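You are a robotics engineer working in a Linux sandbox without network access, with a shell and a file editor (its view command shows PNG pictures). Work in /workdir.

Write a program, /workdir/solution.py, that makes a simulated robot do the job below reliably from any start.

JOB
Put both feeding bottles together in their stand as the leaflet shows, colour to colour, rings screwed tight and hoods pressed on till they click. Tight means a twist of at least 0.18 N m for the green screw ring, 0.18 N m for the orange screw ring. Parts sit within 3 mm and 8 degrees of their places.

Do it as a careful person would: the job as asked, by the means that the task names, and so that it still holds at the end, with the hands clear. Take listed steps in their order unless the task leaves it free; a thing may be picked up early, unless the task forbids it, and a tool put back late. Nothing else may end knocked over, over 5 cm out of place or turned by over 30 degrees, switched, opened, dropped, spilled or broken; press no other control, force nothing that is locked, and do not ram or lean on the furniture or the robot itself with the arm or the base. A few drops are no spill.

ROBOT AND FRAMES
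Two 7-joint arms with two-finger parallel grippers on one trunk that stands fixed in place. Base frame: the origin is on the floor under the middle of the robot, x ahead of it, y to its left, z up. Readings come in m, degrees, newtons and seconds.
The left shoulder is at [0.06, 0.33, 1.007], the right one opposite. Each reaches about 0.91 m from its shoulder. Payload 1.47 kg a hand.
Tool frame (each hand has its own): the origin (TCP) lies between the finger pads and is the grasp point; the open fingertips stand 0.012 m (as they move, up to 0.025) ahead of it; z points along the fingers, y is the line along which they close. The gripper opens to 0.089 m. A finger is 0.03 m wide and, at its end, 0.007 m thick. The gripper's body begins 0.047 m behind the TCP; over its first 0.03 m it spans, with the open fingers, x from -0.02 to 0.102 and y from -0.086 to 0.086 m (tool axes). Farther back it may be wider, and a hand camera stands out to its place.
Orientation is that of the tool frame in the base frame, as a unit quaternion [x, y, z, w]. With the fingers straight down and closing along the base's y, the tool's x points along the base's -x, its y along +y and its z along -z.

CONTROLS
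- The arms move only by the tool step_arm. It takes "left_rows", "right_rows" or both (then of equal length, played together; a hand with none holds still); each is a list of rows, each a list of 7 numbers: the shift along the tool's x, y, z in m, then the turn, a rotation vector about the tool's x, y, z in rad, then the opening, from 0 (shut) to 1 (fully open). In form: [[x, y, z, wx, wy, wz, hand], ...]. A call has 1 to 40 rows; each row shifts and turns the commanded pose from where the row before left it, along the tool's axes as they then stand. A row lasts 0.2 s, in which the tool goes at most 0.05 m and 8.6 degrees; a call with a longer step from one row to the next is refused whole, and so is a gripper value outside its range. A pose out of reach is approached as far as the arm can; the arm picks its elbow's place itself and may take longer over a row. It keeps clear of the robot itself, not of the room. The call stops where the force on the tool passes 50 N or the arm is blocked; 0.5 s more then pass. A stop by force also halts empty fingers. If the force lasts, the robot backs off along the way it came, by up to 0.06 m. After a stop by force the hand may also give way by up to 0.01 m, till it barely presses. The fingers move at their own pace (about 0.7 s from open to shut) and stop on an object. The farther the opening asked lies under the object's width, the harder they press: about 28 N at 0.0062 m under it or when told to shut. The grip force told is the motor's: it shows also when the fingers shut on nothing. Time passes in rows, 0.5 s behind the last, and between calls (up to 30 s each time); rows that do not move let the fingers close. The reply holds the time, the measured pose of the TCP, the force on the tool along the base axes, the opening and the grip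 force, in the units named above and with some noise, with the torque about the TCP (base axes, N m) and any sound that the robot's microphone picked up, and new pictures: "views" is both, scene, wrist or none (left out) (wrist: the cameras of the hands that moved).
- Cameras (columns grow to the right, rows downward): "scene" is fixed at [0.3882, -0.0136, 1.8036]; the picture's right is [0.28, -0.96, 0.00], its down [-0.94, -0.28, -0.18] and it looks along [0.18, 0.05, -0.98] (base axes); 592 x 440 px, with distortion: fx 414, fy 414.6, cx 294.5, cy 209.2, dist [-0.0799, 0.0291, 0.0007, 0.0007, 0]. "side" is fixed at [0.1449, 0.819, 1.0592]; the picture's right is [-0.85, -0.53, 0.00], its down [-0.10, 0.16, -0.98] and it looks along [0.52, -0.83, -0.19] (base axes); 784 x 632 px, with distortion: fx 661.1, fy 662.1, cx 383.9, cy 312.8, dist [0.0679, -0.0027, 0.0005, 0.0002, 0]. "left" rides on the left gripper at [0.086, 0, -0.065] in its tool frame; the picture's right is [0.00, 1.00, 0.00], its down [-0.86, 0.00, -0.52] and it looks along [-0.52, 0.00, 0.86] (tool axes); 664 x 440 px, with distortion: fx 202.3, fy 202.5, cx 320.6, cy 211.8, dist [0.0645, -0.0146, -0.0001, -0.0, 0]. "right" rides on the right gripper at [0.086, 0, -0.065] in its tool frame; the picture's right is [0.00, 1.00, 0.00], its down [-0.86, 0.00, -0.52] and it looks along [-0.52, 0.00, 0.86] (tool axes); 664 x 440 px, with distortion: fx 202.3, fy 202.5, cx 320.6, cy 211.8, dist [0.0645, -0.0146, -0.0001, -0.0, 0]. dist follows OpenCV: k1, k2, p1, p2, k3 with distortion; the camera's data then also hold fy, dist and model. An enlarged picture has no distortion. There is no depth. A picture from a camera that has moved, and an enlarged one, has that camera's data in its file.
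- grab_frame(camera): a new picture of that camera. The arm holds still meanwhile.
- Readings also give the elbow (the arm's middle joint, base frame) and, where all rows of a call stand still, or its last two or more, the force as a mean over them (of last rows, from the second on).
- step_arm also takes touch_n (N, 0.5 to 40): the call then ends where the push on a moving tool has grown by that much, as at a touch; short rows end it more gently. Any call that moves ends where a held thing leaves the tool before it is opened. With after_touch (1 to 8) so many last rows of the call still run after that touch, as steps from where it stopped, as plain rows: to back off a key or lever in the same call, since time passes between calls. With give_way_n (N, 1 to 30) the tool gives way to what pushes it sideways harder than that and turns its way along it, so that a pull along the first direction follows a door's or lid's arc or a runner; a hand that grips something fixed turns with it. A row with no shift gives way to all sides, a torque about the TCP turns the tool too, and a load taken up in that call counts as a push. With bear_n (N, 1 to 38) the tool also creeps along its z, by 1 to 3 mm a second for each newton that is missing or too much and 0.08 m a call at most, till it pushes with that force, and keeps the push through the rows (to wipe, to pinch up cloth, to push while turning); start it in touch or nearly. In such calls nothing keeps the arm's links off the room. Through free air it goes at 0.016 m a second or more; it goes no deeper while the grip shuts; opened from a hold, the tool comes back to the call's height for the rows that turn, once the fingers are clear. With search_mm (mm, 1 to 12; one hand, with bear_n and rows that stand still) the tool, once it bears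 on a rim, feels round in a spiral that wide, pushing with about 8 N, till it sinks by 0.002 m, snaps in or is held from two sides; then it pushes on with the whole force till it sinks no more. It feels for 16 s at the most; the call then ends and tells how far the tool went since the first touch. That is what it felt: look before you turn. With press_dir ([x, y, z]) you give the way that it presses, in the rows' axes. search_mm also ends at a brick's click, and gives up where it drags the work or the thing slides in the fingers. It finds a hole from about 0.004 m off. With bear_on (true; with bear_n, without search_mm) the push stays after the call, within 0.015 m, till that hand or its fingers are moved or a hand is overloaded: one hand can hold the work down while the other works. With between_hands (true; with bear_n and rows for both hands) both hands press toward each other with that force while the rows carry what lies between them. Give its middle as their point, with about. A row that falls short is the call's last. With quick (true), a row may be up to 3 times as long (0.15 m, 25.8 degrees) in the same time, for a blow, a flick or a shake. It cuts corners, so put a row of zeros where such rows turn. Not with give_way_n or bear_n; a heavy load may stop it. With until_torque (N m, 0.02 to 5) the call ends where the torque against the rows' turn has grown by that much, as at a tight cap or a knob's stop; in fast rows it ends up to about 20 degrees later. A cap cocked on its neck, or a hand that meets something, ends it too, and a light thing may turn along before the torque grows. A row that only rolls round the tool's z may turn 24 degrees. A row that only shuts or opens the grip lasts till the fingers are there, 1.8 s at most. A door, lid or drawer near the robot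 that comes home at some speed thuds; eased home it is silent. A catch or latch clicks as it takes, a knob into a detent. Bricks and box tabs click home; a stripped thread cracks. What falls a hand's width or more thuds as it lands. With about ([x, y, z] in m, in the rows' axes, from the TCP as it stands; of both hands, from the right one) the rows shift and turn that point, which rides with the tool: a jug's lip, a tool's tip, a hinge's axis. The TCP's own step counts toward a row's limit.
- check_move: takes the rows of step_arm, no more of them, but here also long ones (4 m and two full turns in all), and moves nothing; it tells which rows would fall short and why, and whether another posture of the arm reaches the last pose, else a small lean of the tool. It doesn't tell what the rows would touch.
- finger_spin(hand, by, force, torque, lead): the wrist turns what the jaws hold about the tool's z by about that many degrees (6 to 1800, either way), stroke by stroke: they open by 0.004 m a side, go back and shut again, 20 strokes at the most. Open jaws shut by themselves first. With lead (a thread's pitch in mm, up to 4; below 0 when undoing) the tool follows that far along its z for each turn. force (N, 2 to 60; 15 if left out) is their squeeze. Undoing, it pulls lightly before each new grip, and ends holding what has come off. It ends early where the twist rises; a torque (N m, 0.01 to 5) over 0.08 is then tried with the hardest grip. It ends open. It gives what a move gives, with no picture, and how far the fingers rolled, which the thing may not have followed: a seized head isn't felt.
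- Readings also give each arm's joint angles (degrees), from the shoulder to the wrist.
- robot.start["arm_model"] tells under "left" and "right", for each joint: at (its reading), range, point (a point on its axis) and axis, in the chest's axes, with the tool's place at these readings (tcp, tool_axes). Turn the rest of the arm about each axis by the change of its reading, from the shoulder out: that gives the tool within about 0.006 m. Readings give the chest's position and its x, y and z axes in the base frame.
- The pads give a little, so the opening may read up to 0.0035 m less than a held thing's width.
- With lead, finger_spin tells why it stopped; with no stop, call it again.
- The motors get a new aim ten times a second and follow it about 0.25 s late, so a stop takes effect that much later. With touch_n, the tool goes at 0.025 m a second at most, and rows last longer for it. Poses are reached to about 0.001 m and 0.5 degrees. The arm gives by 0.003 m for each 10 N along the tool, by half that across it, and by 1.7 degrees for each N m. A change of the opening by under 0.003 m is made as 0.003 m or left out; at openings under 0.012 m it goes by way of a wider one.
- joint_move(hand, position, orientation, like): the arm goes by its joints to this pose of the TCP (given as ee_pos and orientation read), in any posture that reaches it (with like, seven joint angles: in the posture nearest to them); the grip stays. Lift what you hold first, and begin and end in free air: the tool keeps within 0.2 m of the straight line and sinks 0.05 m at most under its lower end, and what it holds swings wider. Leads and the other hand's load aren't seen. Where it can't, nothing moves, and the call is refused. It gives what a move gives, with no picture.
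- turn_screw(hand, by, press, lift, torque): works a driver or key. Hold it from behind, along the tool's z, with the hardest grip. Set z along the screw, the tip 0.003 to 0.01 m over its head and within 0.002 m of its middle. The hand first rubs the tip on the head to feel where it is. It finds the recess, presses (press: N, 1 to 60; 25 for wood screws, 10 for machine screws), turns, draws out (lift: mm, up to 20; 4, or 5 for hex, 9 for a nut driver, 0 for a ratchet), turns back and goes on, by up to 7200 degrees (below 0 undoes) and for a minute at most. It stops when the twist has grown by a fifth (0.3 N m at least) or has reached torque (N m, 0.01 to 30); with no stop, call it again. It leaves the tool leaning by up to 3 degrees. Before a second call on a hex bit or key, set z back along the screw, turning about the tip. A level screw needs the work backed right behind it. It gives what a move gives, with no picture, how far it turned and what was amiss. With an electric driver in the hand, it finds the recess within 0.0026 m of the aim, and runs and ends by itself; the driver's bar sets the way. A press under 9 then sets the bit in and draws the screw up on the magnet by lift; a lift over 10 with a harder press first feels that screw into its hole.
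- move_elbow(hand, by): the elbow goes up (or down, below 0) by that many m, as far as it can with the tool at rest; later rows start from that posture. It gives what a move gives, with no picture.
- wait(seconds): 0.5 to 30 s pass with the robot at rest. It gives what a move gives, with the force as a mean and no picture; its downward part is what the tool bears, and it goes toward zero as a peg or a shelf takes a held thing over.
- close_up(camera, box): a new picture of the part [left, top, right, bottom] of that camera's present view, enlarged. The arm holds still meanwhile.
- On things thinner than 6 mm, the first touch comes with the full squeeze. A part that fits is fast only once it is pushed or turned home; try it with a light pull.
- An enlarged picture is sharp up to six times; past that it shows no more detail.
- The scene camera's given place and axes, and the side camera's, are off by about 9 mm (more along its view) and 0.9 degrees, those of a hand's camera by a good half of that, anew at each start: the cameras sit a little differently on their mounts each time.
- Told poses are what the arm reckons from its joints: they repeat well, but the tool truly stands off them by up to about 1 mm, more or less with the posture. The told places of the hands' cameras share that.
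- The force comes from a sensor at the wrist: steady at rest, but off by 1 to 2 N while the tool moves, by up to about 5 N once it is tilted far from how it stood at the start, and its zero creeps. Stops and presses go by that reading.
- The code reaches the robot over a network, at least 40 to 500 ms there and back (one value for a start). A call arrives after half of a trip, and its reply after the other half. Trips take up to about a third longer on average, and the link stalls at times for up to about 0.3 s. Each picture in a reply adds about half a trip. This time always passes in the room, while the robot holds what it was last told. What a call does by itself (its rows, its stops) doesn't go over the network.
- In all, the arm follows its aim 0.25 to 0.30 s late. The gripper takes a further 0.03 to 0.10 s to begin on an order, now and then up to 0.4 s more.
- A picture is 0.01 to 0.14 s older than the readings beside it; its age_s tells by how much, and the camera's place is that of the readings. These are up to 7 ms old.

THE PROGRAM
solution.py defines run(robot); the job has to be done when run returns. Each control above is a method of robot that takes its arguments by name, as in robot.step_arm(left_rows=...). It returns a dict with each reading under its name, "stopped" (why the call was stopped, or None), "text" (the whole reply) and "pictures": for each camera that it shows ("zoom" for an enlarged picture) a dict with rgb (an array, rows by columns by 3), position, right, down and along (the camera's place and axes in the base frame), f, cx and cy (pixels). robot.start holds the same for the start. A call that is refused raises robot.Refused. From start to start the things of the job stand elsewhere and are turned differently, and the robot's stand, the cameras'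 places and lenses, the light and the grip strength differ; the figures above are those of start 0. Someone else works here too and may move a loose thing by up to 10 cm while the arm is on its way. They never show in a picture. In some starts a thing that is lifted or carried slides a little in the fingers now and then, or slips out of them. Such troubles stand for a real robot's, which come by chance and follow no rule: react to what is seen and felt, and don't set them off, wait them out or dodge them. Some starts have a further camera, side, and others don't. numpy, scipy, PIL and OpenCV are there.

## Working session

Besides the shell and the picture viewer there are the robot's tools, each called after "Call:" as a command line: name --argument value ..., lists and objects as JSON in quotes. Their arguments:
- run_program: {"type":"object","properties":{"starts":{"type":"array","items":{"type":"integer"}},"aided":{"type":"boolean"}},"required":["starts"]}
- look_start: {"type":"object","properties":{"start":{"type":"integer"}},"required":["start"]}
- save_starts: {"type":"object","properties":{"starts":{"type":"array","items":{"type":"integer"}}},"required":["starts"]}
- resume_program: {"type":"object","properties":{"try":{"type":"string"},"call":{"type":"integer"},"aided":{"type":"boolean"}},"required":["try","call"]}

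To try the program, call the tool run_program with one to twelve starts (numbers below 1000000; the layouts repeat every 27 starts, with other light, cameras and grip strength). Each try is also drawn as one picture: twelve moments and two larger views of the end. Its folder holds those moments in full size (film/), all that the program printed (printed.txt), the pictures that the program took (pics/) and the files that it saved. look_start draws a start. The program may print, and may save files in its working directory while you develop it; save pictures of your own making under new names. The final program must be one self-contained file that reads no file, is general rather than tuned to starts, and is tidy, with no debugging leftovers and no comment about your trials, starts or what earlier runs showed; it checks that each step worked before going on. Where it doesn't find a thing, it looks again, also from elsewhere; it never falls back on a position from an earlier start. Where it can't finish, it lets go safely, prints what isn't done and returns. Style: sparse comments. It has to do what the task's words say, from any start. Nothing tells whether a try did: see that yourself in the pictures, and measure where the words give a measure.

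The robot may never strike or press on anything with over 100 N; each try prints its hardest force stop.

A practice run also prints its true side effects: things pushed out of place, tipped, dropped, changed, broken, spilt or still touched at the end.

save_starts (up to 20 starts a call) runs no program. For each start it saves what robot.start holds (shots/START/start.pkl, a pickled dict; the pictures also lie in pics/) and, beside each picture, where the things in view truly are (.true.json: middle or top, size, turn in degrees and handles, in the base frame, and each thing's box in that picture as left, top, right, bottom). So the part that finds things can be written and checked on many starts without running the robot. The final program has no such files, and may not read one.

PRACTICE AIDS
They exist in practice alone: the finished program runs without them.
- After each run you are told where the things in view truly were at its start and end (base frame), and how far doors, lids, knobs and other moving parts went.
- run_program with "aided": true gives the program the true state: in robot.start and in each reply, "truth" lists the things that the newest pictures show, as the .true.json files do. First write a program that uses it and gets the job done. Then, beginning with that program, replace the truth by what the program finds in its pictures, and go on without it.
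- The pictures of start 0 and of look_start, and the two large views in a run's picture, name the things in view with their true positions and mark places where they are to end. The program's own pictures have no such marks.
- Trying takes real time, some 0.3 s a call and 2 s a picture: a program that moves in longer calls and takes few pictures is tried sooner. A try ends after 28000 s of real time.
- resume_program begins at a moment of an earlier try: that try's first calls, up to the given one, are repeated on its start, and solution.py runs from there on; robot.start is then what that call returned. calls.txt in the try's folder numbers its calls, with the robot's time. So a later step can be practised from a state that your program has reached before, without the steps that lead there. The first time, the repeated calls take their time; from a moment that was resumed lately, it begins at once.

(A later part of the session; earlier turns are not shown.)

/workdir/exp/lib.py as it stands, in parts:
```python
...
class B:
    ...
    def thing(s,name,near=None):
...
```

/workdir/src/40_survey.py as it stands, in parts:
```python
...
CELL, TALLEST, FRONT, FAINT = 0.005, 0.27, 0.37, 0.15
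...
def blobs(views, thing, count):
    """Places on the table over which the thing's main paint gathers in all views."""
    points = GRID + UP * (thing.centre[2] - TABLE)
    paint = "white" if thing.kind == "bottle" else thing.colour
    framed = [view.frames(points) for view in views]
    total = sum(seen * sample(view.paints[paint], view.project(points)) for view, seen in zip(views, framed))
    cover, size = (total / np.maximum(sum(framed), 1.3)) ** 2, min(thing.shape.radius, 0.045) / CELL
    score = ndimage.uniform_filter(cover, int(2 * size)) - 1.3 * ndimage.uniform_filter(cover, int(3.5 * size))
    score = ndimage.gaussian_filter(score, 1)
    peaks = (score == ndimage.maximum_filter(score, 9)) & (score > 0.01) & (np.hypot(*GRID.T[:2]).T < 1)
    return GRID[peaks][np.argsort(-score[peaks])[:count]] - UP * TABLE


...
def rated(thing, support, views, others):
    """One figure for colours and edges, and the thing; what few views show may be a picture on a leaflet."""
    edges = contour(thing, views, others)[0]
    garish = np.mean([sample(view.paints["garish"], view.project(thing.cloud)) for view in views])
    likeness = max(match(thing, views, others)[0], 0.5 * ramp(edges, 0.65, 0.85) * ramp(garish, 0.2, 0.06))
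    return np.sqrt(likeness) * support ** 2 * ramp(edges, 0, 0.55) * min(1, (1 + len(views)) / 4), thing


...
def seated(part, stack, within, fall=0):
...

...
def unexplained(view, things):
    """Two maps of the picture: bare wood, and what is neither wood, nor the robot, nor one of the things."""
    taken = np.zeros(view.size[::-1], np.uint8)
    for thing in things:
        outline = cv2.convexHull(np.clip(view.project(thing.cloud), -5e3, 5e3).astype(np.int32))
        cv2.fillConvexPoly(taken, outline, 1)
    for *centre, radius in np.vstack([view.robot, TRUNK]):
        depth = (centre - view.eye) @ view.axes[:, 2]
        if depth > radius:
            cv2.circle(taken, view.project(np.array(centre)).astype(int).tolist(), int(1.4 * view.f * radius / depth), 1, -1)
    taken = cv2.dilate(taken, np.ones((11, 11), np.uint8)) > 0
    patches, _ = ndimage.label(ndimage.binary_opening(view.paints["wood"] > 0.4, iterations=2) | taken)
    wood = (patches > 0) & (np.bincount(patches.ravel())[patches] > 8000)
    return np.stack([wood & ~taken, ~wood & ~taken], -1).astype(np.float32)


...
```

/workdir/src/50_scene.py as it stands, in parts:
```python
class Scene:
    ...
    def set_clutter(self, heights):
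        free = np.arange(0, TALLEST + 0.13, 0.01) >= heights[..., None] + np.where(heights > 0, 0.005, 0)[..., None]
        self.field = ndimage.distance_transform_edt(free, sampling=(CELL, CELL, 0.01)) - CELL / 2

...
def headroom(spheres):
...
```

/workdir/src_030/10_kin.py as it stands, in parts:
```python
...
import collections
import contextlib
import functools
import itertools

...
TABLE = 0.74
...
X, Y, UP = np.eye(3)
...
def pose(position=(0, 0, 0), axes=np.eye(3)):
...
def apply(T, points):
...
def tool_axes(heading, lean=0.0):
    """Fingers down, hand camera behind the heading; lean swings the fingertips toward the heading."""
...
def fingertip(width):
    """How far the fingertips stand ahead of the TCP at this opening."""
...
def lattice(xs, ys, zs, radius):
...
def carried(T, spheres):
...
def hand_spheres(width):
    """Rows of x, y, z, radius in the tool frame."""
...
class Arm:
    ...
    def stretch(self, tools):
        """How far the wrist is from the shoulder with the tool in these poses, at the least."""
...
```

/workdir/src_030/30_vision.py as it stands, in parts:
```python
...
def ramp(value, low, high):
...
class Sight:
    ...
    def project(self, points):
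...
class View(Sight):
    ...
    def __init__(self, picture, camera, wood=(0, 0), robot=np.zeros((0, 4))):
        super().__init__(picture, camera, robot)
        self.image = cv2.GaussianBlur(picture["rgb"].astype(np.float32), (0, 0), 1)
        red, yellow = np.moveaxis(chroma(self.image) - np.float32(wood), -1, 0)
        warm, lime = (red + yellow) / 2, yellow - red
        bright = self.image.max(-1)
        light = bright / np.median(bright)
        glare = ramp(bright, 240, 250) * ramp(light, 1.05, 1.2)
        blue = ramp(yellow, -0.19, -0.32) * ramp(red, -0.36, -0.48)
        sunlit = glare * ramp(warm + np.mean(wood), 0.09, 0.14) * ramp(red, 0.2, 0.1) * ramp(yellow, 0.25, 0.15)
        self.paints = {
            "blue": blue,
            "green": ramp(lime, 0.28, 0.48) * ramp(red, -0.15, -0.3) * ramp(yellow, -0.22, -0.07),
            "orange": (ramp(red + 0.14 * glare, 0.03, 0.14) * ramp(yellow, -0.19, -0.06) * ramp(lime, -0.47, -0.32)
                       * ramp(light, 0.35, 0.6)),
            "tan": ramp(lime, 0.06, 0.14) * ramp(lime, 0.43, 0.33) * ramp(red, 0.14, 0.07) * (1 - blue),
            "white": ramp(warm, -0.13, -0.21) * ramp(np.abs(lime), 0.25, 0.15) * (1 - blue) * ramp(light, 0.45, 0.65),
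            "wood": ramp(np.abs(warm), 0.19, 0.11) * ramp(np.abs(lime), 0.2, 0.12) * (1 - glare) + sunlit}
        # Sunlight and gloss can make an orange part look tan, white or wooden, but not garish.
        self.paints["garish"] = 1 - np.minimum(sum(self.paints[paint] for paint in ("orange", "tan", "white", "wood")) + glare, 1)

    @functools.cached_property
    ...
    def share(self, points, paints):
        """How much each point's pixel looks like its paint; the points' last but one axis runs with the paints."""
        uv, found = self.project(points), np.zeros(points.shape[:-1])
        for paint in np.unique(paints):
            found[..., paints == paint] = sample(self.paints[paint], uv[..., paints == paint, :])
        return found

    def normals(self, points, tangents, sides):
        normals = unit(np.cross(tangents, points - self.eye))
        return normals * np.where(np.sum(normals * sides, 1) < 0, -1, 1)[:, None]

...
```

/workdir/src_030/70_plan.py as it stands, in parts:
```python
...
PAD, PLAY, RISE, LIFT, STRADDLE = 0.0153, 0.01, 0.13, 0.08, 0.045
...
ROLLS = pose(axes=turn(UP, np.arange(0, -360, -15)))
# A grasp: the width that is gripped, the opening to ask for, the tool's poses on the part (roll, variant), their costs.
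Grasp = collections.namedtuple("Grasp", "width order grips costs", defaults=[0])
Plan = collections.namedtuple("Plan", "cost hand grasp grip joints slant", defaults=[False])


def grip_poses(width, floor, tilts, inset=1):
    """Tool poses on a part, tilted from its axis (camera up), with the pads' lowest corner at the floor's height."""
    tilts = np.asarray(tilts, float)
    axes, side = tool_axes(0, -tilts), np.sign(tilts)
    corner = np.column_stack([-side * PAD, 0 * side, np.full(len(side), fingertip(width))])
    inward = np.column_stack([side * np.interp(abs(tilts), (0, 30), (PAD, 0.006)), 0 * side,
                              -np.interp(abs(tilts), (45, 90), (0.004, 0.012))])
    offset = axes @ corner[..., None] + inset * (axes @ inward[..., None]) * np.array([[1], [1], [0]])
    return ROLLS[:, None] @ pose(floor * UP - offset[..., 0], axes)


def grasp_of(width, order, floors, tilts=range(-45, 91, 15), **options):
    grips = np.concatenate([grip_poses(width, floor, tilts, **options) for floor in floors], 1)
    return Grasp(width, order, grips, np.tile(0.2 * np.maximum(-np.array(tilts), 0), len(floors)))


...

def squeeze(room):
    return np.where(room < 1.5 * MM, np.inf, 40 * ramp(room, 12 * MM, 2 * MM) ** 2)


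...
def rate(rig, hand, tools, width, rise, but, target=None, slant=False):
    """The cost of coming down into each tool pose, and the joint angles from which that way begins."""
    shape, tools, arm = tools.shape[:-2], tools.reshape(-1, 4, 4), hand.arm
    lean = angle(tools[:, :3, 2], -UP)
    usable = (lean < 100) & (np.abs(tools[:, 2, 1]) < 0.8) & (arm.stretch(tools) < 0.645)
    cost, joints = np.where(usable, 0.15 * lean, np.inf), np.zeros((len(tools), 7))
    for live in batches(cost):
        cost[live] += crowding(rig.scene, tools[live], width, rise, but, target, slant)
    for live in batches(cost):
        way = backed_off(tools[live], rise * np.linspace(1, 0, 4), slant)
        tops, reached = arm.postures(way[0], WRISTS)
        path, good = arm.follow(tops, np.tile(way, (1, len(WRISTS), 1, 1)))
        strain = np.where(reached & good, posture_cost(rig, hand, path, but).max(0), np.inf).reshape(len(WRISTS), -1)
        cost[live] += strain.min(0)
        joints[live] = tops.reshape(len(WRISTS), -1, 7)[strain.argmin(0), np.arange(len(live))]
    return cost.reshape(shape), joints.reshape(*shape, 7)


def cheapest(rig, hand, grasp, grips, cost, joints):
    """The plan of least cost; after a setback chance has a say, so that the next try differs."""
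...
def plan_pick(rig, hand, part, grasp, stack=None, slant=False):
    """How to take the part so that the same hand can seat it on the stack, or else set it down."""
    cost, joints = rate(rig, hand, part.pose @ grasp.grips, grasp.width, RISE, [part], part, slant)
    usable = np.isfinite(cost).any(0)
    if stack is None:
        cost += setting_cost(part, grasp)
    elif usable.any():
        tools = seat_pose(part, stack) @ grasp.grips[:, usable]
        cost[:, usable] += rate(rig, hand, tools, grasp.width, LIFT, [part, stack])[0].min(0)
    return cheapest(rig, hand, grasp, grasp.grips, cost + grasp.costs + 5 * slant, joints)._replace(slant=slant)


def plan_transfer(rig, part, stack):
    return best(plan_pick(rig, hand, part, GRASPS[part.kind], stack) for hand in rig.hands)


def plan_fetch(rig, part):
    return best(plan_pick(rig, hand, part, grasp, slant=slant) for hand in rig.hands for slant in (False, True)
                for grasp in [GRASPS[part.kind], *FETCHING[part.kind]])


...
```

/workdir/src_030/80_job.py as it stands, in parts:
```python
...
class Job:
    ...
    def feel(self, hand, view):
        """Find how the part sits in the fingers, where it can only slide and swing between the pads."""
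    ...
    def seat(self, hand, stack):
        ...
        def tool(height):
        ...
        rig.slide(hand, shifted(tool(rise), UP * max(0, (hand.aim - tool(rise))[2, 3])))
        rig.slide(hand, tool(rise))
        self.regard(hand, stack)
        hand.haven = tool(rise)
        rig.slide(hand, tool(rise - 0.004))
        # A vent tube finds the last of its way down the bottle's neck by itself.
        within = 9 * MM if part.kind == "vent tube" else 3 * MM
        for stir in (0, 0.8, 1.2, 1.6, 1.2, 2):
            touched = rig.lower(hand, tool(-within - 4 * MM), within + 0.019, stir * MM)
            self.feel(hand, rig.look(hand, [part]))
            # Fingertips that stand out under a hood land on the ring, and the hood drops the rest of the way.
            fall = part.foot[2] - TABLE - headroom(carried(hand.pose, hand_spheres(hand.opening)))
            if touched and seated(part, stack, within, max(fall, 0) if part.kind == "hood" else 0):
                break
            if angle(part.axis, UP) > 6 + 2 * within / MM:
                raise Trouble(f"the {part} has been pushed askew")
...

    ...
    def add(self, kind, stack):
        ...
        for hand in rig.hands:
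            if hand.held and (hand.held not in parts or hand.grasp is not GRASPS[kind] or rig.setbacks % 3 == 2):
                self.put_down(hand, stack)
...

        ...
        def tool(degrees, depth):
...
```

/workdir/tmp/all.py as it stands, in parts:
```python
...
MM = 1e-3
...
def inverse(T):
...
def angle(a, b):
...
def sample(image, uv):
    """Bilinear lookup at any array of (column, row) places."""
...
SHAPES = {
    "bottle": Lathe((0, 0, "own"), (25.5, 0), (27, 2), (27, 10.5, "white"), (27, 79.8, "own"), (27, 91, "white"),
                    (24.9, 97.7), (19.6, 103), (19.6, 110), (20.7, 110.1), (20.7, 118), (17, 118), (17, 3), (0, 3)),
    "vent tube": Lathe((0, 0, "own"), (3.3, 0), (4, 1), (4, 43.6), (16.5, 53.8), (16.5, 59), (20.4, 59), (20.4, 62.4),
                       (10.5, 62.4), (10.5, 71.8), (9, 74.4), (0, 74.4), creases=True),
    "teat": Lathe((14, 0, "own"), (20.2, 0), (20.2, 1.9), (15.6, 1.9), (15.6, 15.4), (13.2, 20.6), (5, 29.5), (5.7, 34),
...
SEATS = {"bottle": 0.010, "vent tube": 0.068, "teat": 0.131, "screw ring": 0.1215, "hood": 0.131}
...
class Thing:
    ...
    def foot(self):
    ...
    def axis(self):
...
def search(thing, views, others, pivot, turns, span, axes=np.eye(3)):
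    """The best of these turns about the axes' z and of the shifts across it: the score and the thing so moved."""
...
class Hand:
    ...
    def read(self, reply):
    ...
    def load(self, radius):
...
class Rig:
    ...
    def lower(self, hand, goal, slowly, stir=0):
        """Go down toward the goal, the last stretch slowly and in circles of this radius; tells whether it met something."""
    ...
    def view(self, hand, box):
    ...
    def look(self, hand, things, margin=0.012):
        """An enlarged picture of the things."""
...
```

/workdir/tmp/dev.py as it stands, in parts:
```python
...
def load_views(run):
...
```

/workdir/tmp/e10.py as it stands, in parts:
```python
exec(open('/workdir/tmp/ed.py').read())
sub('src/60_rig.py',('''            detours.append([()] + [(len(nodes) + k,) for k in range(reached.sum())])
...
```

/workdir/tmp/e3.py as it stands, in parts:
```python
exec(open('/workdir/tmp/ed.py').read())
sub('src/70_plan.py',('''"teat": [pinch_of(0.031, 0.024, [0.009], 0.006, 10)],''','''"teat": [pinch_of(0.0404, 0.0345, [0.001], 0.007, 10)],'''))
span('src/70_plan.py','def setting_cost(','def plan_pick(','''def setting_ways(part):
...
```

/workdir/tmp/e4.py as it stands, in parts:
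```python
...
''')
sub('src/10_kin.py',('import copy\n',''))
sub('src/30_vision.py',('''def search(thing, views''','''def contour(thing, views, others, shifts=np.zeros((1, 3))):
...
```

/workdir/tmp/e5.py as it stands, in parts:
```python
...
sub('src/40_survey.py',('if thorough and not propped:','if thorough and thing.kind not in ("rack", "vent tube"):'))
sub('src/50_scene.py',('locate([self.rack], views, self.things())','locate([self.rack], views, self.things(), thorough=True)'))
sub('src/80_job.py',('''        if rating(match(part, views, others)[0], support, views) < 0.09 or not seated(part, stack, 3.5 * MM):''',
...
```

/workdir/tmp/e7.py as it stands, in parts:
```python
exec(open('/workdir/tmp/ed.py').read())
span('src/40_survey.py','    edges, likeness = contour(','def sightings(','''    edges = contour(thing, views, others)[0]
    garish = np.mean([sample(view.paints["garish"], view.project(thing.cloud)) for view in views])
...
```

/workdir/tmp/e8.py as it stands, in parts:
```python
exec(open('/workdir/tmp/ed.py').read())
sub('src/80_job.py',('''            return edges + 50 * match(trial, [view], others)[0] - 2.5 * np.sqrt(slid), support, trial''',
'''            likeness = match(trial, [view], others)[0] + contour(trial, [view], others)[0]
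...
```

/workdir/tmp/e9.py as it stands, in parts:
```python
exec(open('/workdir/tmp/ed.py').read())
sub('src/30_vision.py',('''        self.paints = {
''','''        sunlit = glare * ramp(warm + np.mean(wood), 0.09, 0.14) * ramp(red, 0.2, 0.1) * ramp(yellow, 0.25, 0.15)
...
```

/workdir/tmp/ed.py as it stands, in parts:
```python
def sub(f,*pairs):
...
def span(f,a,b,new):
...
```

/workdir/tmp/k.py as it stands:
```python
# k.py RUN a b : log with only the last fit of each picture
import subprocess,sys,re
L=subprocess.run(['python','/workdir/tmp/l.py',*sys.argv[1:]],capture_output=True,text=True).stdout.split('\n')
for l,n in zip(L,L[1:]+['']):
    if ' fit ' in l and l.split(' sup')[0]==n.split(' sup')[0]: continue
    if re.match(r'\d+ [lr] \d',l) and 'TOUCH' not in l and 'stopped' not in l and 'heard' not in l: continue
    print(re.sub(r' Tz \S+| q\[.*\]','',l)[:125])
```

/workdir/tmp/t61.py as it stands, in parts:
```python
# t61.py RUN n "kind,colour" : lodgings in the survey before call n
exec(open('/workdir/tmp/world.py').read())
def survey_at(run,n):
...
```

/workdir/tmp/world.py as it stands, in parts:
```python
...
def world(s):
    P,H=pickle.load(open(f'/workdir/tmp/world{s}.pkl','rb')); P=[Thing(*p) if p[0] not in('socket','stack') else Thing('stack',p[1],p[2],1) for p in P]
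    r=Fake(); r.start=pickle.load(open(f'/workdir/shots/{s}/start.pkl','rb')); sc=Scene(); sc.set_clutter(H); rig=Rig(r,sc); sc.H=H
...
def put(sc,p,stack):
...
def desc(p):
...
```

```bash
cd /workdir && cat > tmp/slips.py <<'E'
import glob,re,sys
for f in sorted(glob.glob('/workdir/runs/0[23]*/printed.txt')):
    if int(f.split('/')[3][:3])<24 or '028' in f.split('/')[3][:3]: continue
    L=open(f).read().split('\n'); pick=None; n=0; out=[]
    for i,l in enumerate(L):
        if '> pick' in l: pick=re.sub(r' q\[.*\]','',l.split('> pick')[1]); n+=1; k=l.split()[0]
        if 'TROUBLE' in l and ('left the tool' in l or 'slipped out' in l):
            prev=[x for x in L[max(0,i-6):i] if ' . ' in x][-1]
            m=re.search(r'\. (\w+) +[lr] (\d*) *\[([^\]]*)\]',prev)
            out.append('   #%d %s | +%d %s %s z=%s'%(n,pick,int(l.split()[0])-int(k),m[1],m[2],m[3].split()[-1]))
    if out: print(f.split('/')[3]); print('\n'.join(out))
E
python tmp/slips.py
```

```text
024_start81
   #8  left tilt 15 cost 5 w31 tan teat | +10 step_ 2 z=771.7
024_start85
   #9  left tilt 0 cost 1 w31 tan teat | +13 step_ 4 z=869.6
   #9  left tilt 0 cost 1 w31 tan teat | +30 joint  z=1078.4
024_start90
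   #5  left tilt 0 cost 0 w31 tan teat | +20 step_ 2 z=923.9
025_start105
   #5  left tilt 15 cost 5 w31 tan teat | +21 step_ 2 z=926.8
   #10  left tilt 0 cost 1 w31 tan teat | +21 step_ 2 z=924.4
025_start106
   #5  right tilt 0 cost 0 w31 tan teat | +21 step_ 2 z=922.3
   #10  left tilt 0 cost 3 w31 tan teat | +22 step_ 2 z=923.8
025_start107
   #7  right tilt 0 cost 0 w31 tan teat | +24 step_ 25 z=910.7
   #7  right tilt 0 cost 0 w31 tan teat | +52 joint  z=1090.9
025_start108
   #6  left tilt 15 cost 5 w31 tan teat | +22 step_ 2 z=926.5
   #9  left tilt 30 cost 5 w31 tan teat | +13 step_ 10 z=794.
   #10  right tilt 15 cost 7 w31 tan teat | +19 step_ 2 z=926.6
025_start109
   #6  left tilt 0 cost 0 w31 tan teat | +21 step_ 2 z=922.7
   #19  left tilt 0 cost 1 w31 tan teat | +21 step_ 2 z=924.8
025_start111
   #8  right tilt 0 cost 1 w31 tan teat | +24 step_ 40 z=908.9
   #9  left tilt -15 cost 10 w31 tan teat | +26 step_ 25 z=913.5
   #10  left tilt 0 cost 0 w31 tan teat | +21 step_ 2 z=924.
025_start112
   #8  left tilt 0 cost 0 w31 tan teat | +20 step_ 2 z=923.8
   #13  left tilt 0 cost 2 w31 tan teat | +22 step_ 2 z=923.8
   #17  left tilt 0 cost 0 w55 orange hood | +13 joint  z=949.5
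025_start97
   #9  right tilt 15 cost 5 w31 tan teat | +25 step_ 25 z=913.7
   #10  right tilt 15 cost 7 w31 tan teat | +20 step_ 2 z=927.2
027_start121
   #6  left tilt 0 cost 0 w31 tan teat | +13 step_ 10 z=772.
   #6  left tilt 0 cost 0 w31 tan teat | +14 step_ 9 z=789.7
   #7  left tilt 0 cost 1 w31 tan teat | +11 step_ 2 z=769.6
   #8  left tilt 15 cost 5 w31 tan teat | +9 step_ 2 z=772.8
   #9  right tilt 0 cost 2 w31 tan teat | +9 step_ 2 z=769.6
030_start134
   #4  right tilt 80 cost 21 w21 blue vent tube | +14 step_ 10 z=824.3
030_start135
   #5  right tilt -20 cost 19 w21 blue vent tube | +21 joint  z=1016.9
030_start137
   #2  right tilt 0 cost 0 w54 orange bottle | +14 joint  z=918.
031_start134
   #10  right tilt 0 cost 1 w55 green hood | +15 step_ 4 z=866.5
031_start143
   #4  left tilt -20 cost 20 w21 blue vent tube | +17 joint  z=1015.8
031_start144
   #10  left tilt 0 cost 0 w55 orange hood | +12 step_ 4 z=856.9
031_start145
   #4  left tilt -75 cost 15 w8 blue vent tube | +16 step_ 5 z=867.4
   #5  left tilt -60 cost 29 w21 blue vent tube | +14 step_ 4 z=879.5
   #6  left tilt -50 cost 26 w21 blue vent tube | +15 step_ 5 z=878.5
031_start148
   #4  left tilt -20 cost 21 w21 blue vent tube | +19 joint  z=1021.1
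   #5  right tilt -60 cost 6 w41 blue vent tube | +20 step_ 31 z=813.6
```

```bash
cd /workdir && python - <<'E'
exec(open('/workdir/tmp/dev.py').read())
for run,ns in (('031_start148',(185,226,244)),('031_start145',(154,209,263)),('030_start134',(153,)),('031_start144',(532,)),('031_start134',(542,)),('031_start143',(170,)),('030_start135',(181,))):
    E=load_views(run)
    for n in ns:
        e=E[min(E,key=lambda k:abs(k-n))]; T=e['tool']; p=min((t for t in e['T'] if t.kind in SEATS),key=lambda t:np.linalg.norm(t.middle-T[:3,3]))
        print(run,e['n'],'tcp',T[:3,3].round(3),'z',T[:3,2].round(2),'y',T[:3,1].round(2),p,p.axis.round(2))
E
python tmp/k.py 031_start134 546 600 | grep -i "hood\|thud\|pick" | cut -c1-140 | head -12; python tmp/k.py 031_start143 168 220 | grep -i "vent\|thud\|pick" | cut -c1-140 | head; grep -n "thud" runs/031_start148/printed.txt runs/030_start135/printed.txt | cut -c1-190; grep -h " joint" runs/031_start148/printed.txt | sed -n '/^18[5-8]/p' | cut -c1-100
```

```text
031_start148 185 tcp [0.73 0.28 0.87] z [ 0.76 -0.27 -0.59] y [-0.33 -0.94 -0.  ] blue vent tube [-0.9   0.32  0.28]
031_start148 226 tcp [ 0.42 -0.39  1.06] z [ 0.21 -0.01 -0.98] y [-0.   -1.    0.01] orange screw ring [-0. -0.  1.]
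031_start148 244 tcp [ 0.69 -0.23  0.91] z [ 0.32 -0.15 -0.94] y [ 0.32 -0.91  0.25] blue vent tube [-0.93 -0.25  0.27]
031_start145 154 tcp [0.78 0.17 0.82] z [ 0.18 -0.52 -0.84] y [-0.14 -0.86  0.5 ] blue vent tube [-0.99  0.15 -0.01]
031_start145 209 tcp [0.76 0.16 0.83] z [ 0.25 -0.   -0.97] y [-0.02 -1.   -0.  ] blue vent tube [-0.96  0.02  0.26]
031_start145 263 tcp [0.79 0.22 0.82] z [ 0.23 -0.4  -0.89] y [-0.48 -0.84  0.25] blue vent tube [-0.8   0.54  0.27]
030_start134 153 tcp [ 0.59 -0.21  0.82] z [ 0.02 -0.09 -1.  ] y [-0.98 -0.22 -0.  ] blue vent tube [ 0.21 -0.94  0.27]
031_start144 532 tcp [0.47 0.3  0.82] z [ 0. -0. -1.] y [-0. -1.  0.] orange hood [ 0. -0.  1.]
031_start134 542 tcp [ 0.49 -0.32  0.82] z [-0. -0. -1.] y [-0. -1.  0.] green hood [0. 0. 1.]
031_start143 169 tcp [0.49 0.21 0.87] z [ 0.68 -0.45 -0.58] y [-0.55 -0.83  0.01] blue vent tube [-0.8   0.53  0.27]
030_start135 181 tcp [ 0.53 -0.    0.87] z [ 0.73  0.34 -0.59] y [ 0.43 -0.9  -0.  ] blue vent tube [-0.87 -0.41  0.28]
589 green hood [501. -328. 765.]
589 orange hood [589. -39. 765.]
589 > add hood green stack
589 > pick right tilt 0 cost 1 w55 green hood
593 fit green hood sup 0.98 n 102 mv [1. 0.4 -0.] 0.0
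595 fit green hood sup 0.99 n 98 mv [0.3 -0.1 -0.] 0.0
169 fit vent sup 0.99 n 152 mv [-0.1 0.2 -1.4] 0.8
211 vent [677. 126. 774.]
211 > add vent tube orange stack
211 > relocate vent orange stack left tilt -105 cost 7 w8
211 > pick left tilt -105 cost 7 w8 vent
218 fit vent sup 0.93 n 85 mv [-1.2 0.8 -0.6] 0.9
220 fit vent sup 0.95 n 96 mv [-1. -0.3 -0.9] 0.1
runs/031_start148/printed.txt:269:188   . joint l  [ 642.6  -50.8 1021.1] F [ 0.3 -0.1  0.3] Tz 0.01 op 9.7 0.1 dq 12 ['heard: thud', 'stopped (left hand): the held thing left the tool; the 
runs/031_start148/printed.txt:273:189  . joint l  [ 440.8  148.9 1080.2] F [0.1 0.  0.1] Tz 0.02 op 9.7 0.0 dq 2 ['heard: thud']
runs/030_start135/printed.txt:246:186   . joint r  [ 590.6  -56.8 1016.9] F [-0.5 -0.2  0.1] Tz 0.02 op 9.6 0.0 dq 2 ['heard: thud', 'stopped (right hand): the held thing left the tool; the 
186   . joint l  [759.8 164.7 901.3] F [0.2 0.2 0. ] Tz 0.00 op 20.4 28.1 dq 2 
187   . joint l  [ 642.1  -51.1 1020.4] F [0.3 0.  0. ] Tz 0.00 op 19.6 25.1 dq 0 
188   . joint l  [ 642.6  -50.8 1021.1] F [ 0.3 -0.1  0.3] Tz 0.01 op 9.7 0.1 dq 12 ['heard: thud', 
```

View /workdir/runs/031_start145/film.png

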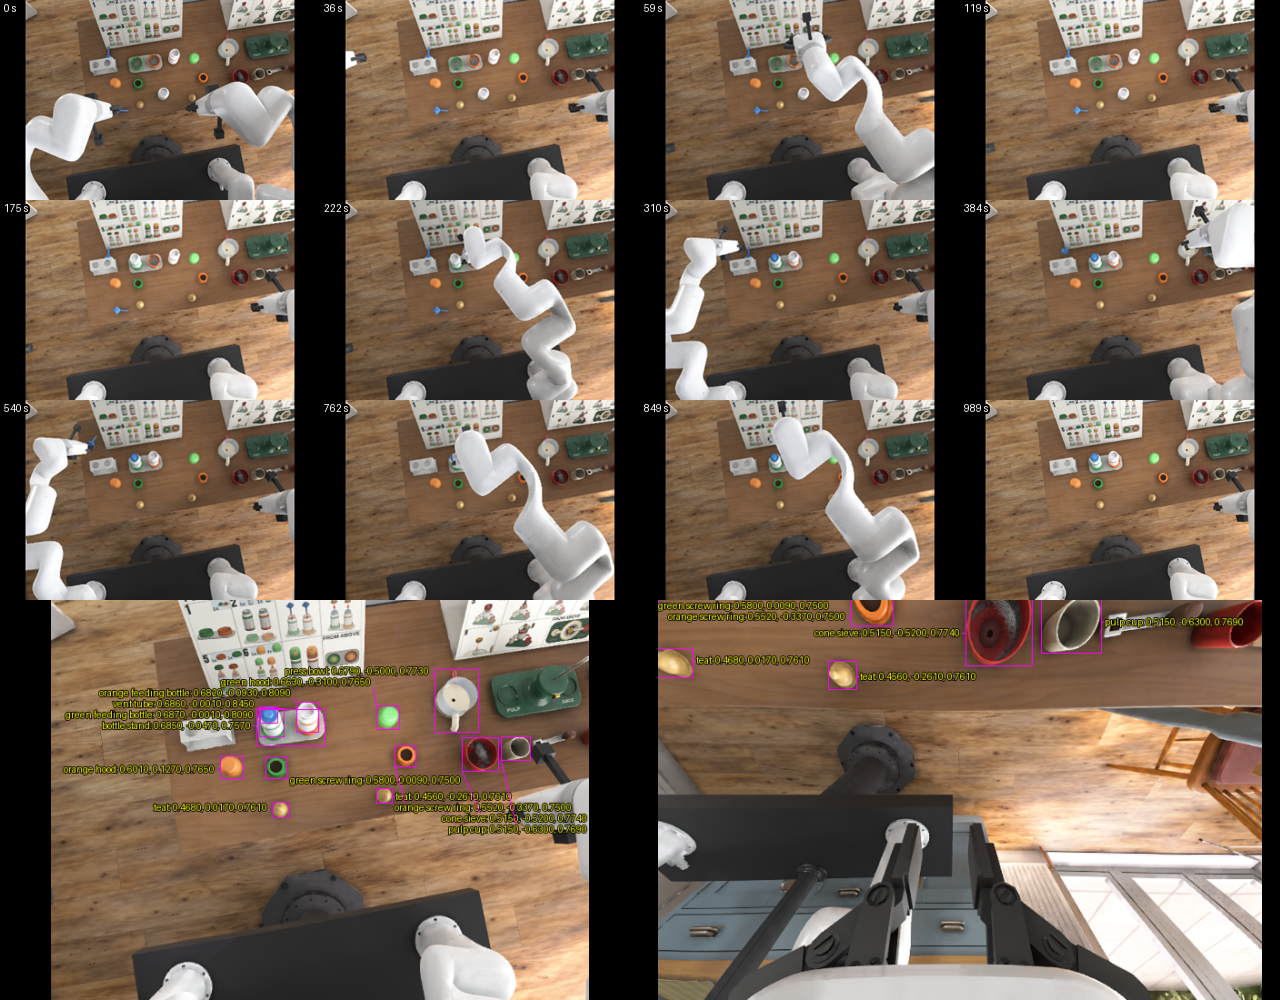

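```bash
cd /workdir && cat > tmp/slides.py <<'E'
exec(open('/workdir/tmp/dev.py').read())
for run in sorted(glob.glob('/workdir/runs/0[23]*/views.pkl')):
    name=run.split('/')[3]
    if int(name[:3]) not in map(int,sys.argv[1:]): continue
    E=pickle.load(open(run,'rb')); last=None; out=[]
    for e in E:
        h=next((t for t in e['things'] if t[3]),None)
        if not h: last=None; continue
        G=inverse(e['tool'])@h[2]; lev={'vent tube':.068,'bottle':.07,'hood':.015,'teat':.01,'screw ring':.007}[h[0]]; c=G[:3,3]+lev*G[:3,2]
        if last and last[0]==h[0] and last[3]==e['hand']:
            d=(c-last[1])/MM; a=angle(G[:3,2],last[2][:3,2])
            if np.linalg.norm(d)>4 or a>12: out.append('%s@%d(k%d) tool%s w%s %.0fdeg'%(h[0][:4],last[4],last[5],d[[0,2]].round().astype(int),(last[6][:3,:3]@d).round().astype(int),a))
        last=(h[0],c,G,e['hand'],e['n'],last[5]+1 if last else 0,e['tool'])
    if out: print(name,' | '.join(out))
E
python tmp/slides.py 25 26 27 30 31
```

```text
025_start107 vent@210(k5) tool[-6  5] w[-3  2 -7] 4deg | teat@410(k0) tool[-8  8] w[ 0 -7 -8] 8deg | teat@473(k0) tool[-3  5] w[-3 -3 -4] 2deg | teat@494(k0) tool[-6  8] w[-6  6 -5] 4deg
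025_start97 vent@243(k0) tool[-5  1] w[-4 -3 -1] 6deg
026_start118 hood@637(k1) tool[-4 -5] w[-5 -1  4] 1deg
027_start125 teat@198(k6) tool[-1  4] w[-1 -1 -4] 3deg
027_start126 teat@226(k1) tool[1 5] w[ 1  0 -5] 3deg
027_start128 bott@98(k0) tool[-5 15] w[ -1   0 -16] 0deg | teat@335(k0) tool[-6  4] w[-6 -1 -5] 0deg | teat@396(k0) tool[-5  4] w[-5 -3 -3] 10deg | teat@465(k0) tool[3 4] w[-2  0 -4] 3deg | teat@486(k0) tool[-5  4] w[ 5  1 -3] 1deg
027_start131 vent@123(k0) tool[-2  4] w[ 1  0 -4] 3deg
030_start135 bott@74(k1) tool[-1  5] w[ 0  0 -5] 1deg
030_start136 hood@509(k3) tool[ 0 -6] w[0 0 6] 3deg | hood@548(k1) tool[  1 -10] w[ 1  0 10] 1deg
031_start134 scre@332(k1) tool[-3 -5] w[-3 -3  4] 1deg
031_start143 vent@227(k0) tool[-6  1] w[-4 -1 -4] 0deg
031_start144 bott@72(k0) tool[-5  6] w[-5 -1 -6] 2deg | bott@86(k5) tool[ 5 -6] w[4 2 6] 2deg | vent@167(k0) tool[-1  3] w[-1  0 -3] 13deg
031_start148 bott@100(k0) tool[-1  6] w[-1  0 -6] 3deg
```

```bash
cd /workdir && cp -r src src_031 && cat > tmp/e.py <<'E'
exec(open('/workdir/tmp/ed.py').read())
sub('src/10_kin.py',('import contextlib\n','import contextlib\nimport dataclasses\n'))
span('src/70_plan.py','# A grasp: the width','def grip_poses(','''Plan = collections.namedtuple("Plan", "cost hand grasp grip joints slant", defaults=[False])
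# The levels on a seated part up to which the stack is too wide for fingers that hold the part.
BRIMS = {"vent tube": 0.06, "hood": -0.0015}


@dataclasses.dataclass(eq=False)
class Grasp:
    """The width gripped, the levels between which the part has it, the opening to ask for,
    and the tool's poses on the part (by roll and variant) with the variants' costs."""

    width: float
    waist: tuple
    order: float
    grips: np.ndarray
    costs: np.ndarray


''')
span('src/70_plan.py','def grasp_of(','def squeeze(','''def grasp_of(width, waist, order, floors, tilts=range(-45, 91, 15), **options):
    grips = np.concatenate([grip_poses(width, floor, tilts, **options) for floor in floors], 1)
    return Grasp(width, waist, order, grips, np.tile(0.2 * np.maximum(-np.array(tilts), 0), len(floors)))


def pinch_of(width, waist, order, levels, depths, cost=0, tilts=range(-165, 181, 15), sides=(-0.011, 0, 0.011)):
    """Tool poses with the fingertips by these depths past the part's axis, at these levels."""
    variants = list(itertools.product(levels, depths, tilts, sides))
    grips = [pose(level * UP, tool_axes(0, -tilt)) @ pose((side, 0, depth - fingertip(width))) for level, depth, tilt, side in variants]
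    return Grasp(width, waist, order, ROLLS[:, None] @ np.array(grips), np.array([cost + 300 * abs(side) for *_, side in variants]))


def overhang(kind, width, grips):
    """How far over its seat a part has to be let go, so that fingers which stand out under it stay off the stack."""
    corners = apply(grips, lattice((-PAD, PAD), [0], [fingertip(width)], 0)[:, :3])
    return np.maximum(BRIMS.get(kind, -1) + 2 * MM - corners[..., 2].min(-1), 0)


def for_vent(grasp):
    """Tilted by about 53 degrees, the camera sees a vent tube end-on, and cannot tell how it hangs."""
    tilts = np.degrees(np.arctan2(grasp.grips[0, :, 2, 0], -grasp.grips[0, :, 2, 2]))
    fall = overhang("vent tube", grasp.width, grasp.grips[0])
    return dataclasses.replace(grasp, costs=grasp.costs + 25 * ramp(np.abs(tilts - 53), 30, 15) + 10 * ramp(fall, 0.016, 0.032))


GRASPS = {"bottle": [grasp_of(0.054, (0.002, 0.091), 0.046, [0.056])],
          "vent tube": [for_vent(grasp_of(0.021, (0.063, 0.072), 0.01, [0.064], range(-90, 91, 10))),
                        for_vent(pinch_of(0.041, (0.06, 0.061), 0.035, [0.0605], (0.0145, 0.011), 0,
                                          range(-90, 91, 15), (-0.008, 0, 0.008)))],
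          "teat": [grasp_of(0.031, (0.002, 0.019), 0.027, [0.0045])],
          "screw ring": [grasp_of(0.0546, (0.001, 0.019), 0.046, [0.0025])],
          "hood": [grasp_of(0.0548, (0, 0.03), 0.0485, [0.004])]}
# Grasps that serve only to fetch a part out of a corner, or to turn it over.
FETCHING = {"bottle": [pinch_of(0.054, (0.002, 0.091), 0.046, (0.03, 0.06), [0.014], 8)],
            "vent tube": [pinch_of(0.041, (0.06, 0.061), 0.035, [0.0605], (0.013, 0.006)),
                          pinch_of(0.008, (0, 0.043), 0, (0.012, 0.022, 0.032), (0.008, 0.004)),
                          pinch_of(0.008, (0, 0.043), 0, (0.008, 0.013, 0.018, 0.025), [0.0015], 5)],
            "teat": [pinch_of(0.0404, (0, 0.002), 0.0345, [0.001], (0.013, 0.007), 5)],
            "screw ring": [pinch_of(0.0546, (0.001, 0.019), 0.046, [0.006], (0.014, 0.007), 5)],
            "hood": [pinch_of(0.0548, (0, 0.03), 0.0485, (0.006, 0.02), [0.012], 8)]}
HOLDING = grasp_of(0.054, None, 0.044, (0.039, 0.047), (55, 65, 75, 85))
SCREWING = grasp_of(0.0546, None, 0.046, [SEATS["screw ring"] - 0.002], (-30, -20, -10, 0, 10, 20, 30, 45, 60))
PRESSING = grasp_of(0.013, None, 0.013, [SEATS["hood"] + SHAPES["hood"].height], range(0, 46, 15), inset=0)


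def looseness(grasp, attitude):
    """The cost of how little the part, held in this attitude, may slide down between the pads before it is out."""
    slides = np.multiply.outer(np.array([4, 5, 6, 7, 8.5, 10, 12, 14]) * MM, -attitude[2, :3])
    points = (np.linspace(*grasp.waist, 9)[:, None, None] * UP + slides).reshape(-1, 3)
    x, _, z = np.moveaxis(apply(inverse(grasp.grips), points), -1, 0)
    on_pad = (np.abs(x) < PAD) & (np.abs(fingertip(grasp.width) - 0.02 - z) < 0.02)
    return 2.5 * np.sum(~on_pad.reshape(*x.shape[:2], 9, -1).any(2), -1)


''')
sub('src/70_plan.py',('''    usable = (lean < 100) & (np.abs(tools[:, 2, 1]) < 0.8) & (arm.stretch(tools) < 0.645)
''','''    usable = (lean < 100) & (np.abs(tools[:, 2, 1]) < 0.8) & (arm.stretch(tools) < 0.645)
    usable[usable] = headroom(carried(tools[usable], hand_spheres(width))) > 0
'''),
('''        cost[:, usable] += rate(rig, hand, tools, grasp.width, LIFT, [part, stack])[0].min(0)
    return cheapest(rig, hand, grasp, grasp.grips, cost + grasp.costs + 5 * slant, joints)._replace(slant=slant)
''','''        cost[:, usable] += rate(rig, hand, tools, grasp.width, LIFT, [part, stack])[0].min(0)
        cost += looseness(grasp, stack.pose)
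    cost += looseness(grasp, part.pose) + grasp.costs + 5 * slant
    return cheapest(rig, hand, grasp, grasp.grips, cost, joints)._replace(slant=slant)
'''),
('''plan_pick(rig, hand, part, GRASPS[part.kind], stack) for hand in rig.hands)''','''plan_pick(rig, hand, part, grasp, stack) for hand in rig.hands for grasp in GRASPS[part.kind])'''),
('[GRASPS[part.kind], *FETCHING[part.kind]]','GRASPS[part.kind][:1] + FETCHING[part.kind]'))
sub('src/80_job.py',('hand.grasp is not GRASPS[kind]','hand.grasp not in GRASPS[kind]'),
('''            touched = rig.lower(hand, tool(-within - 4 * MM), within + 0.019, stir * MM)
            self.feel(hand, rig.look(hand, [part]))
            # Fingertips that stand out under a hood land on the ring, and the hood drops the rest of the way.
            fall = part.foot[2] - TABLE - headroom(carried(hand.pose, hand_spheres(hand.opening)))
            if touched and seated(part, stack, within, max(fall, 0) if part.kind == "hood" else 0):
''','''            fall = overhang(part.kind, hand.grasp.width, inverse(hand.grip))
            touched = rig.lower(hand, tool(fall or -within - 4 * MM), within + 0.019, stir * MM)
            self.feel(hand, rig.look(hand, [part]))
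            if (touched or fall) and seated(part, stack, 3 * MM if fall else within, fall):
'''))
sub('src/30_vision.py',('''        self.paints = {
            "blue": blue,''','''        paints = {
            "blue": blue,'''),
('''        self.paints["garish"] = 1 - np.minimum(sum(self.paints[paint] for paint in ("orange", "tan", "white", "wood")) + glare, 1)
''','''        paints["garish"] = 1 - np.minimum(sum(paints[paint] for paint in ("orange", "tan", "white", "wood")) + glare, 1)
        self.paints = {paint: np.rint(255 * np.minimum(share, 1)).astype(np.uint8) for paint, share in paints.items()}
'''),
('''found[..., paints == paint] = sample(self.paints[paint], uv[..., paints == paint, :])
        return found
''','''found[..., paints == paint] = sample(self.paints[paint], uv[..., paints == paint, :])
        return found / 255

    def tint(self, points, paint):
        return sample(self.paints[paint], self.project(points)) / 255
'''))
sub('src/40_survey.py',('seen * sample(view.paints[paint], view.project(points))','seen * view.tint(points, paint)'),
('sample(view.paints["garish"], view.project(thing.cloud))','view.tint(thing.cloud, "garish")'),
('view.paints["wood"] > 0.4','view.paints["wood"] > 102'),
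('return np.stack([wood & ~taken, ~wood & ~taken], -1).astype(np.float32)','return np.stack([wood & ~taken, ~wood & ~taken], -1).astype(np.uint8)'))
sub('src/50_scene.py',('sampling=(CELL, CELL, 0.01)) - CELL / 2','sampling=(CELL, CELL, 0.01)).astype(np.float32) - CELL / 2'))
E
python tmp/e.py && ./build.sh && cat > tmp/t64.py <<'E'
# vent plans per layout
exec(open('/workdir/tmp/world.py').read())
def d2(p,part):
    if not np.isfinite(p.cost): return '-'
    i=np.unravel_index(np.abs(p.grasp.grips-p.grip).sum((-1,-2)).argmin(),p.grasp.grips.shape[:2])
    return desc(p)+' L%.0f/%.0f f%.0f'%(looseness(p.grasp,part.pose)[i],looseness(p.grasp,np.eye(4))[i],overhang(part.kind,p.grasp.width,p.grip)/MM)
for s in map(int,sys.argv[1:]):
    if not os.path.exists(f'/workdir/tmp/world{s}.pkl'): continue
    rig,sc=world(s); t0=time.time(); out=[]
    for stack in sc.stacks: put(sc,next(p for p in sc.loose if p.kind=='bottle' and p.colour==stack.colour),stack)
    for stack in sc.stacks:
        pl,p=min([(plan_transfer(rig,p,stack),p) for p in sc.loose if p.kind=='vent tube'],key=lambda c:c[0].cost)
        out.append(d2(pl,p)+(' F '+d2(plan_fetch(rig,p),p) if pl.cost>45 else '')); put(sc,p,stack)
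    print(s,'%.0fs'%(time.time()-t0),' | '.join(out),flush=True)
E
(python tmp/t64.py $(seq 0 13) > tmp/o1.txt & python tmp/t64.py $(seq 14 26) > tmp/o2.txt; wait); cat tmp/o1.txt tmp/o2.txt
```

```text
1931 solution.py
0 4s l w41 t-75 c17 L0/0 f20 | l w41 t-45 c55 L2/0 f26 F lS w8 t-60 c18 L8/0 f55
1 2s l w41 t-45 c21 L2/0 f20 | - F l w8 t135 c48 L20/0 f56
2 3s l w41 t-75 c18 L0/0 f20 | l w41 t-75 c23 L0/0 f20
3 3s l w41 t-75 c19 L0/0 f20 | l w41 t-60 c61 L5/0 f27 F l w41 t-60 c20 L12/2 f27
4 4s l w41 t-75 c24 L0/0 f28 | - F l w8 t-60 c42 L18/0 f55
5 1s l w41 t-75 c19 L0/0 f20 | l w21 t90 c34 L2/10 f0
6 3s l w41 t-75 c17 L0/0 f20 | l w41 t-75 c21 L0/0 f20
7 2s l w41 t-75 c18 L0/0 f20 | l w21 t90 c36 L2/10 f0
8 5s l w41 t-75 c17 L0/0 f20 | l w41 t-75 c18 L0/0 f20
9 3s r w41 t-75 c17 L0/0 f20 | l w41 t90 c24 L0/0 f17
10 6s l w41 t-75 c18 L0/0 f20 | - F l w8 t-75 c16 L2/0 f57
11 3s r w41 t-75 c17 L0/0 f20 | l w41 t-75 c26 L0/0 f28
12 7s l w41 t-75 c17 L0/0 f20 | l w41 t-75 c16 L0/0 f20
13 4s l w41 t-75 c38 L5/0 f19 | r w21 t-30 c49 L10/12 f0 F l w21 t-80 c26 L5/12 f0
14 2s l w41 t-75 c25 L0/0 f20 | l w41 t-75 c29 L5/0 f19
15 2s r w41 t-75 c19 L0/0 f20 | l w41 t-75 c37 L5/10 f11
16 2s - F r w8 t-60 c38 L20/0 f68 | - F r w8 t90 c64 L20/0 f48
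17 7s l w41 t-75 c17 L0/0 f20 | r w41 t-75 c17 L0/0 f20
18 2s r w21 t90 c36 L2/10 f0 | l w41 t-75 c42 L5/0 f27
19 3s l w41 t-60 c26 L5/0 f20 | l w41 t-45 c50 L2/0 f26 F l w41 t-45 c19 L10/8 f24
20 3s l w41 t-75 c19 L0/0 f20 | l w41 t-75 c30 L5/0 f19
21 5s l w41 t-75 c18 L0/0 f20 | r w41 t-15 c53 L8/5 f18 F l w41 t105 c20 L10/0 f15
22 5s l w41 t-75 c24 L0/0 f28 | l w41 t75 c30 L0/0 f20
23 5s l w41 t-75 c17 L0/0 f20 | l w41 t-75 c17 L0/0 f20
24 2s l w41 t-75 c20 L0/0 f20 | l w41 t-75 c24 L5/0 f19
25 2s l w41 t-75 c25 L5/0 f19 | r w21 t80 c43 L5/12 f0
26 6s r w41 t-75 c18 L0/0 f20 | r w41 t-75 c18 L0/0 f20
```

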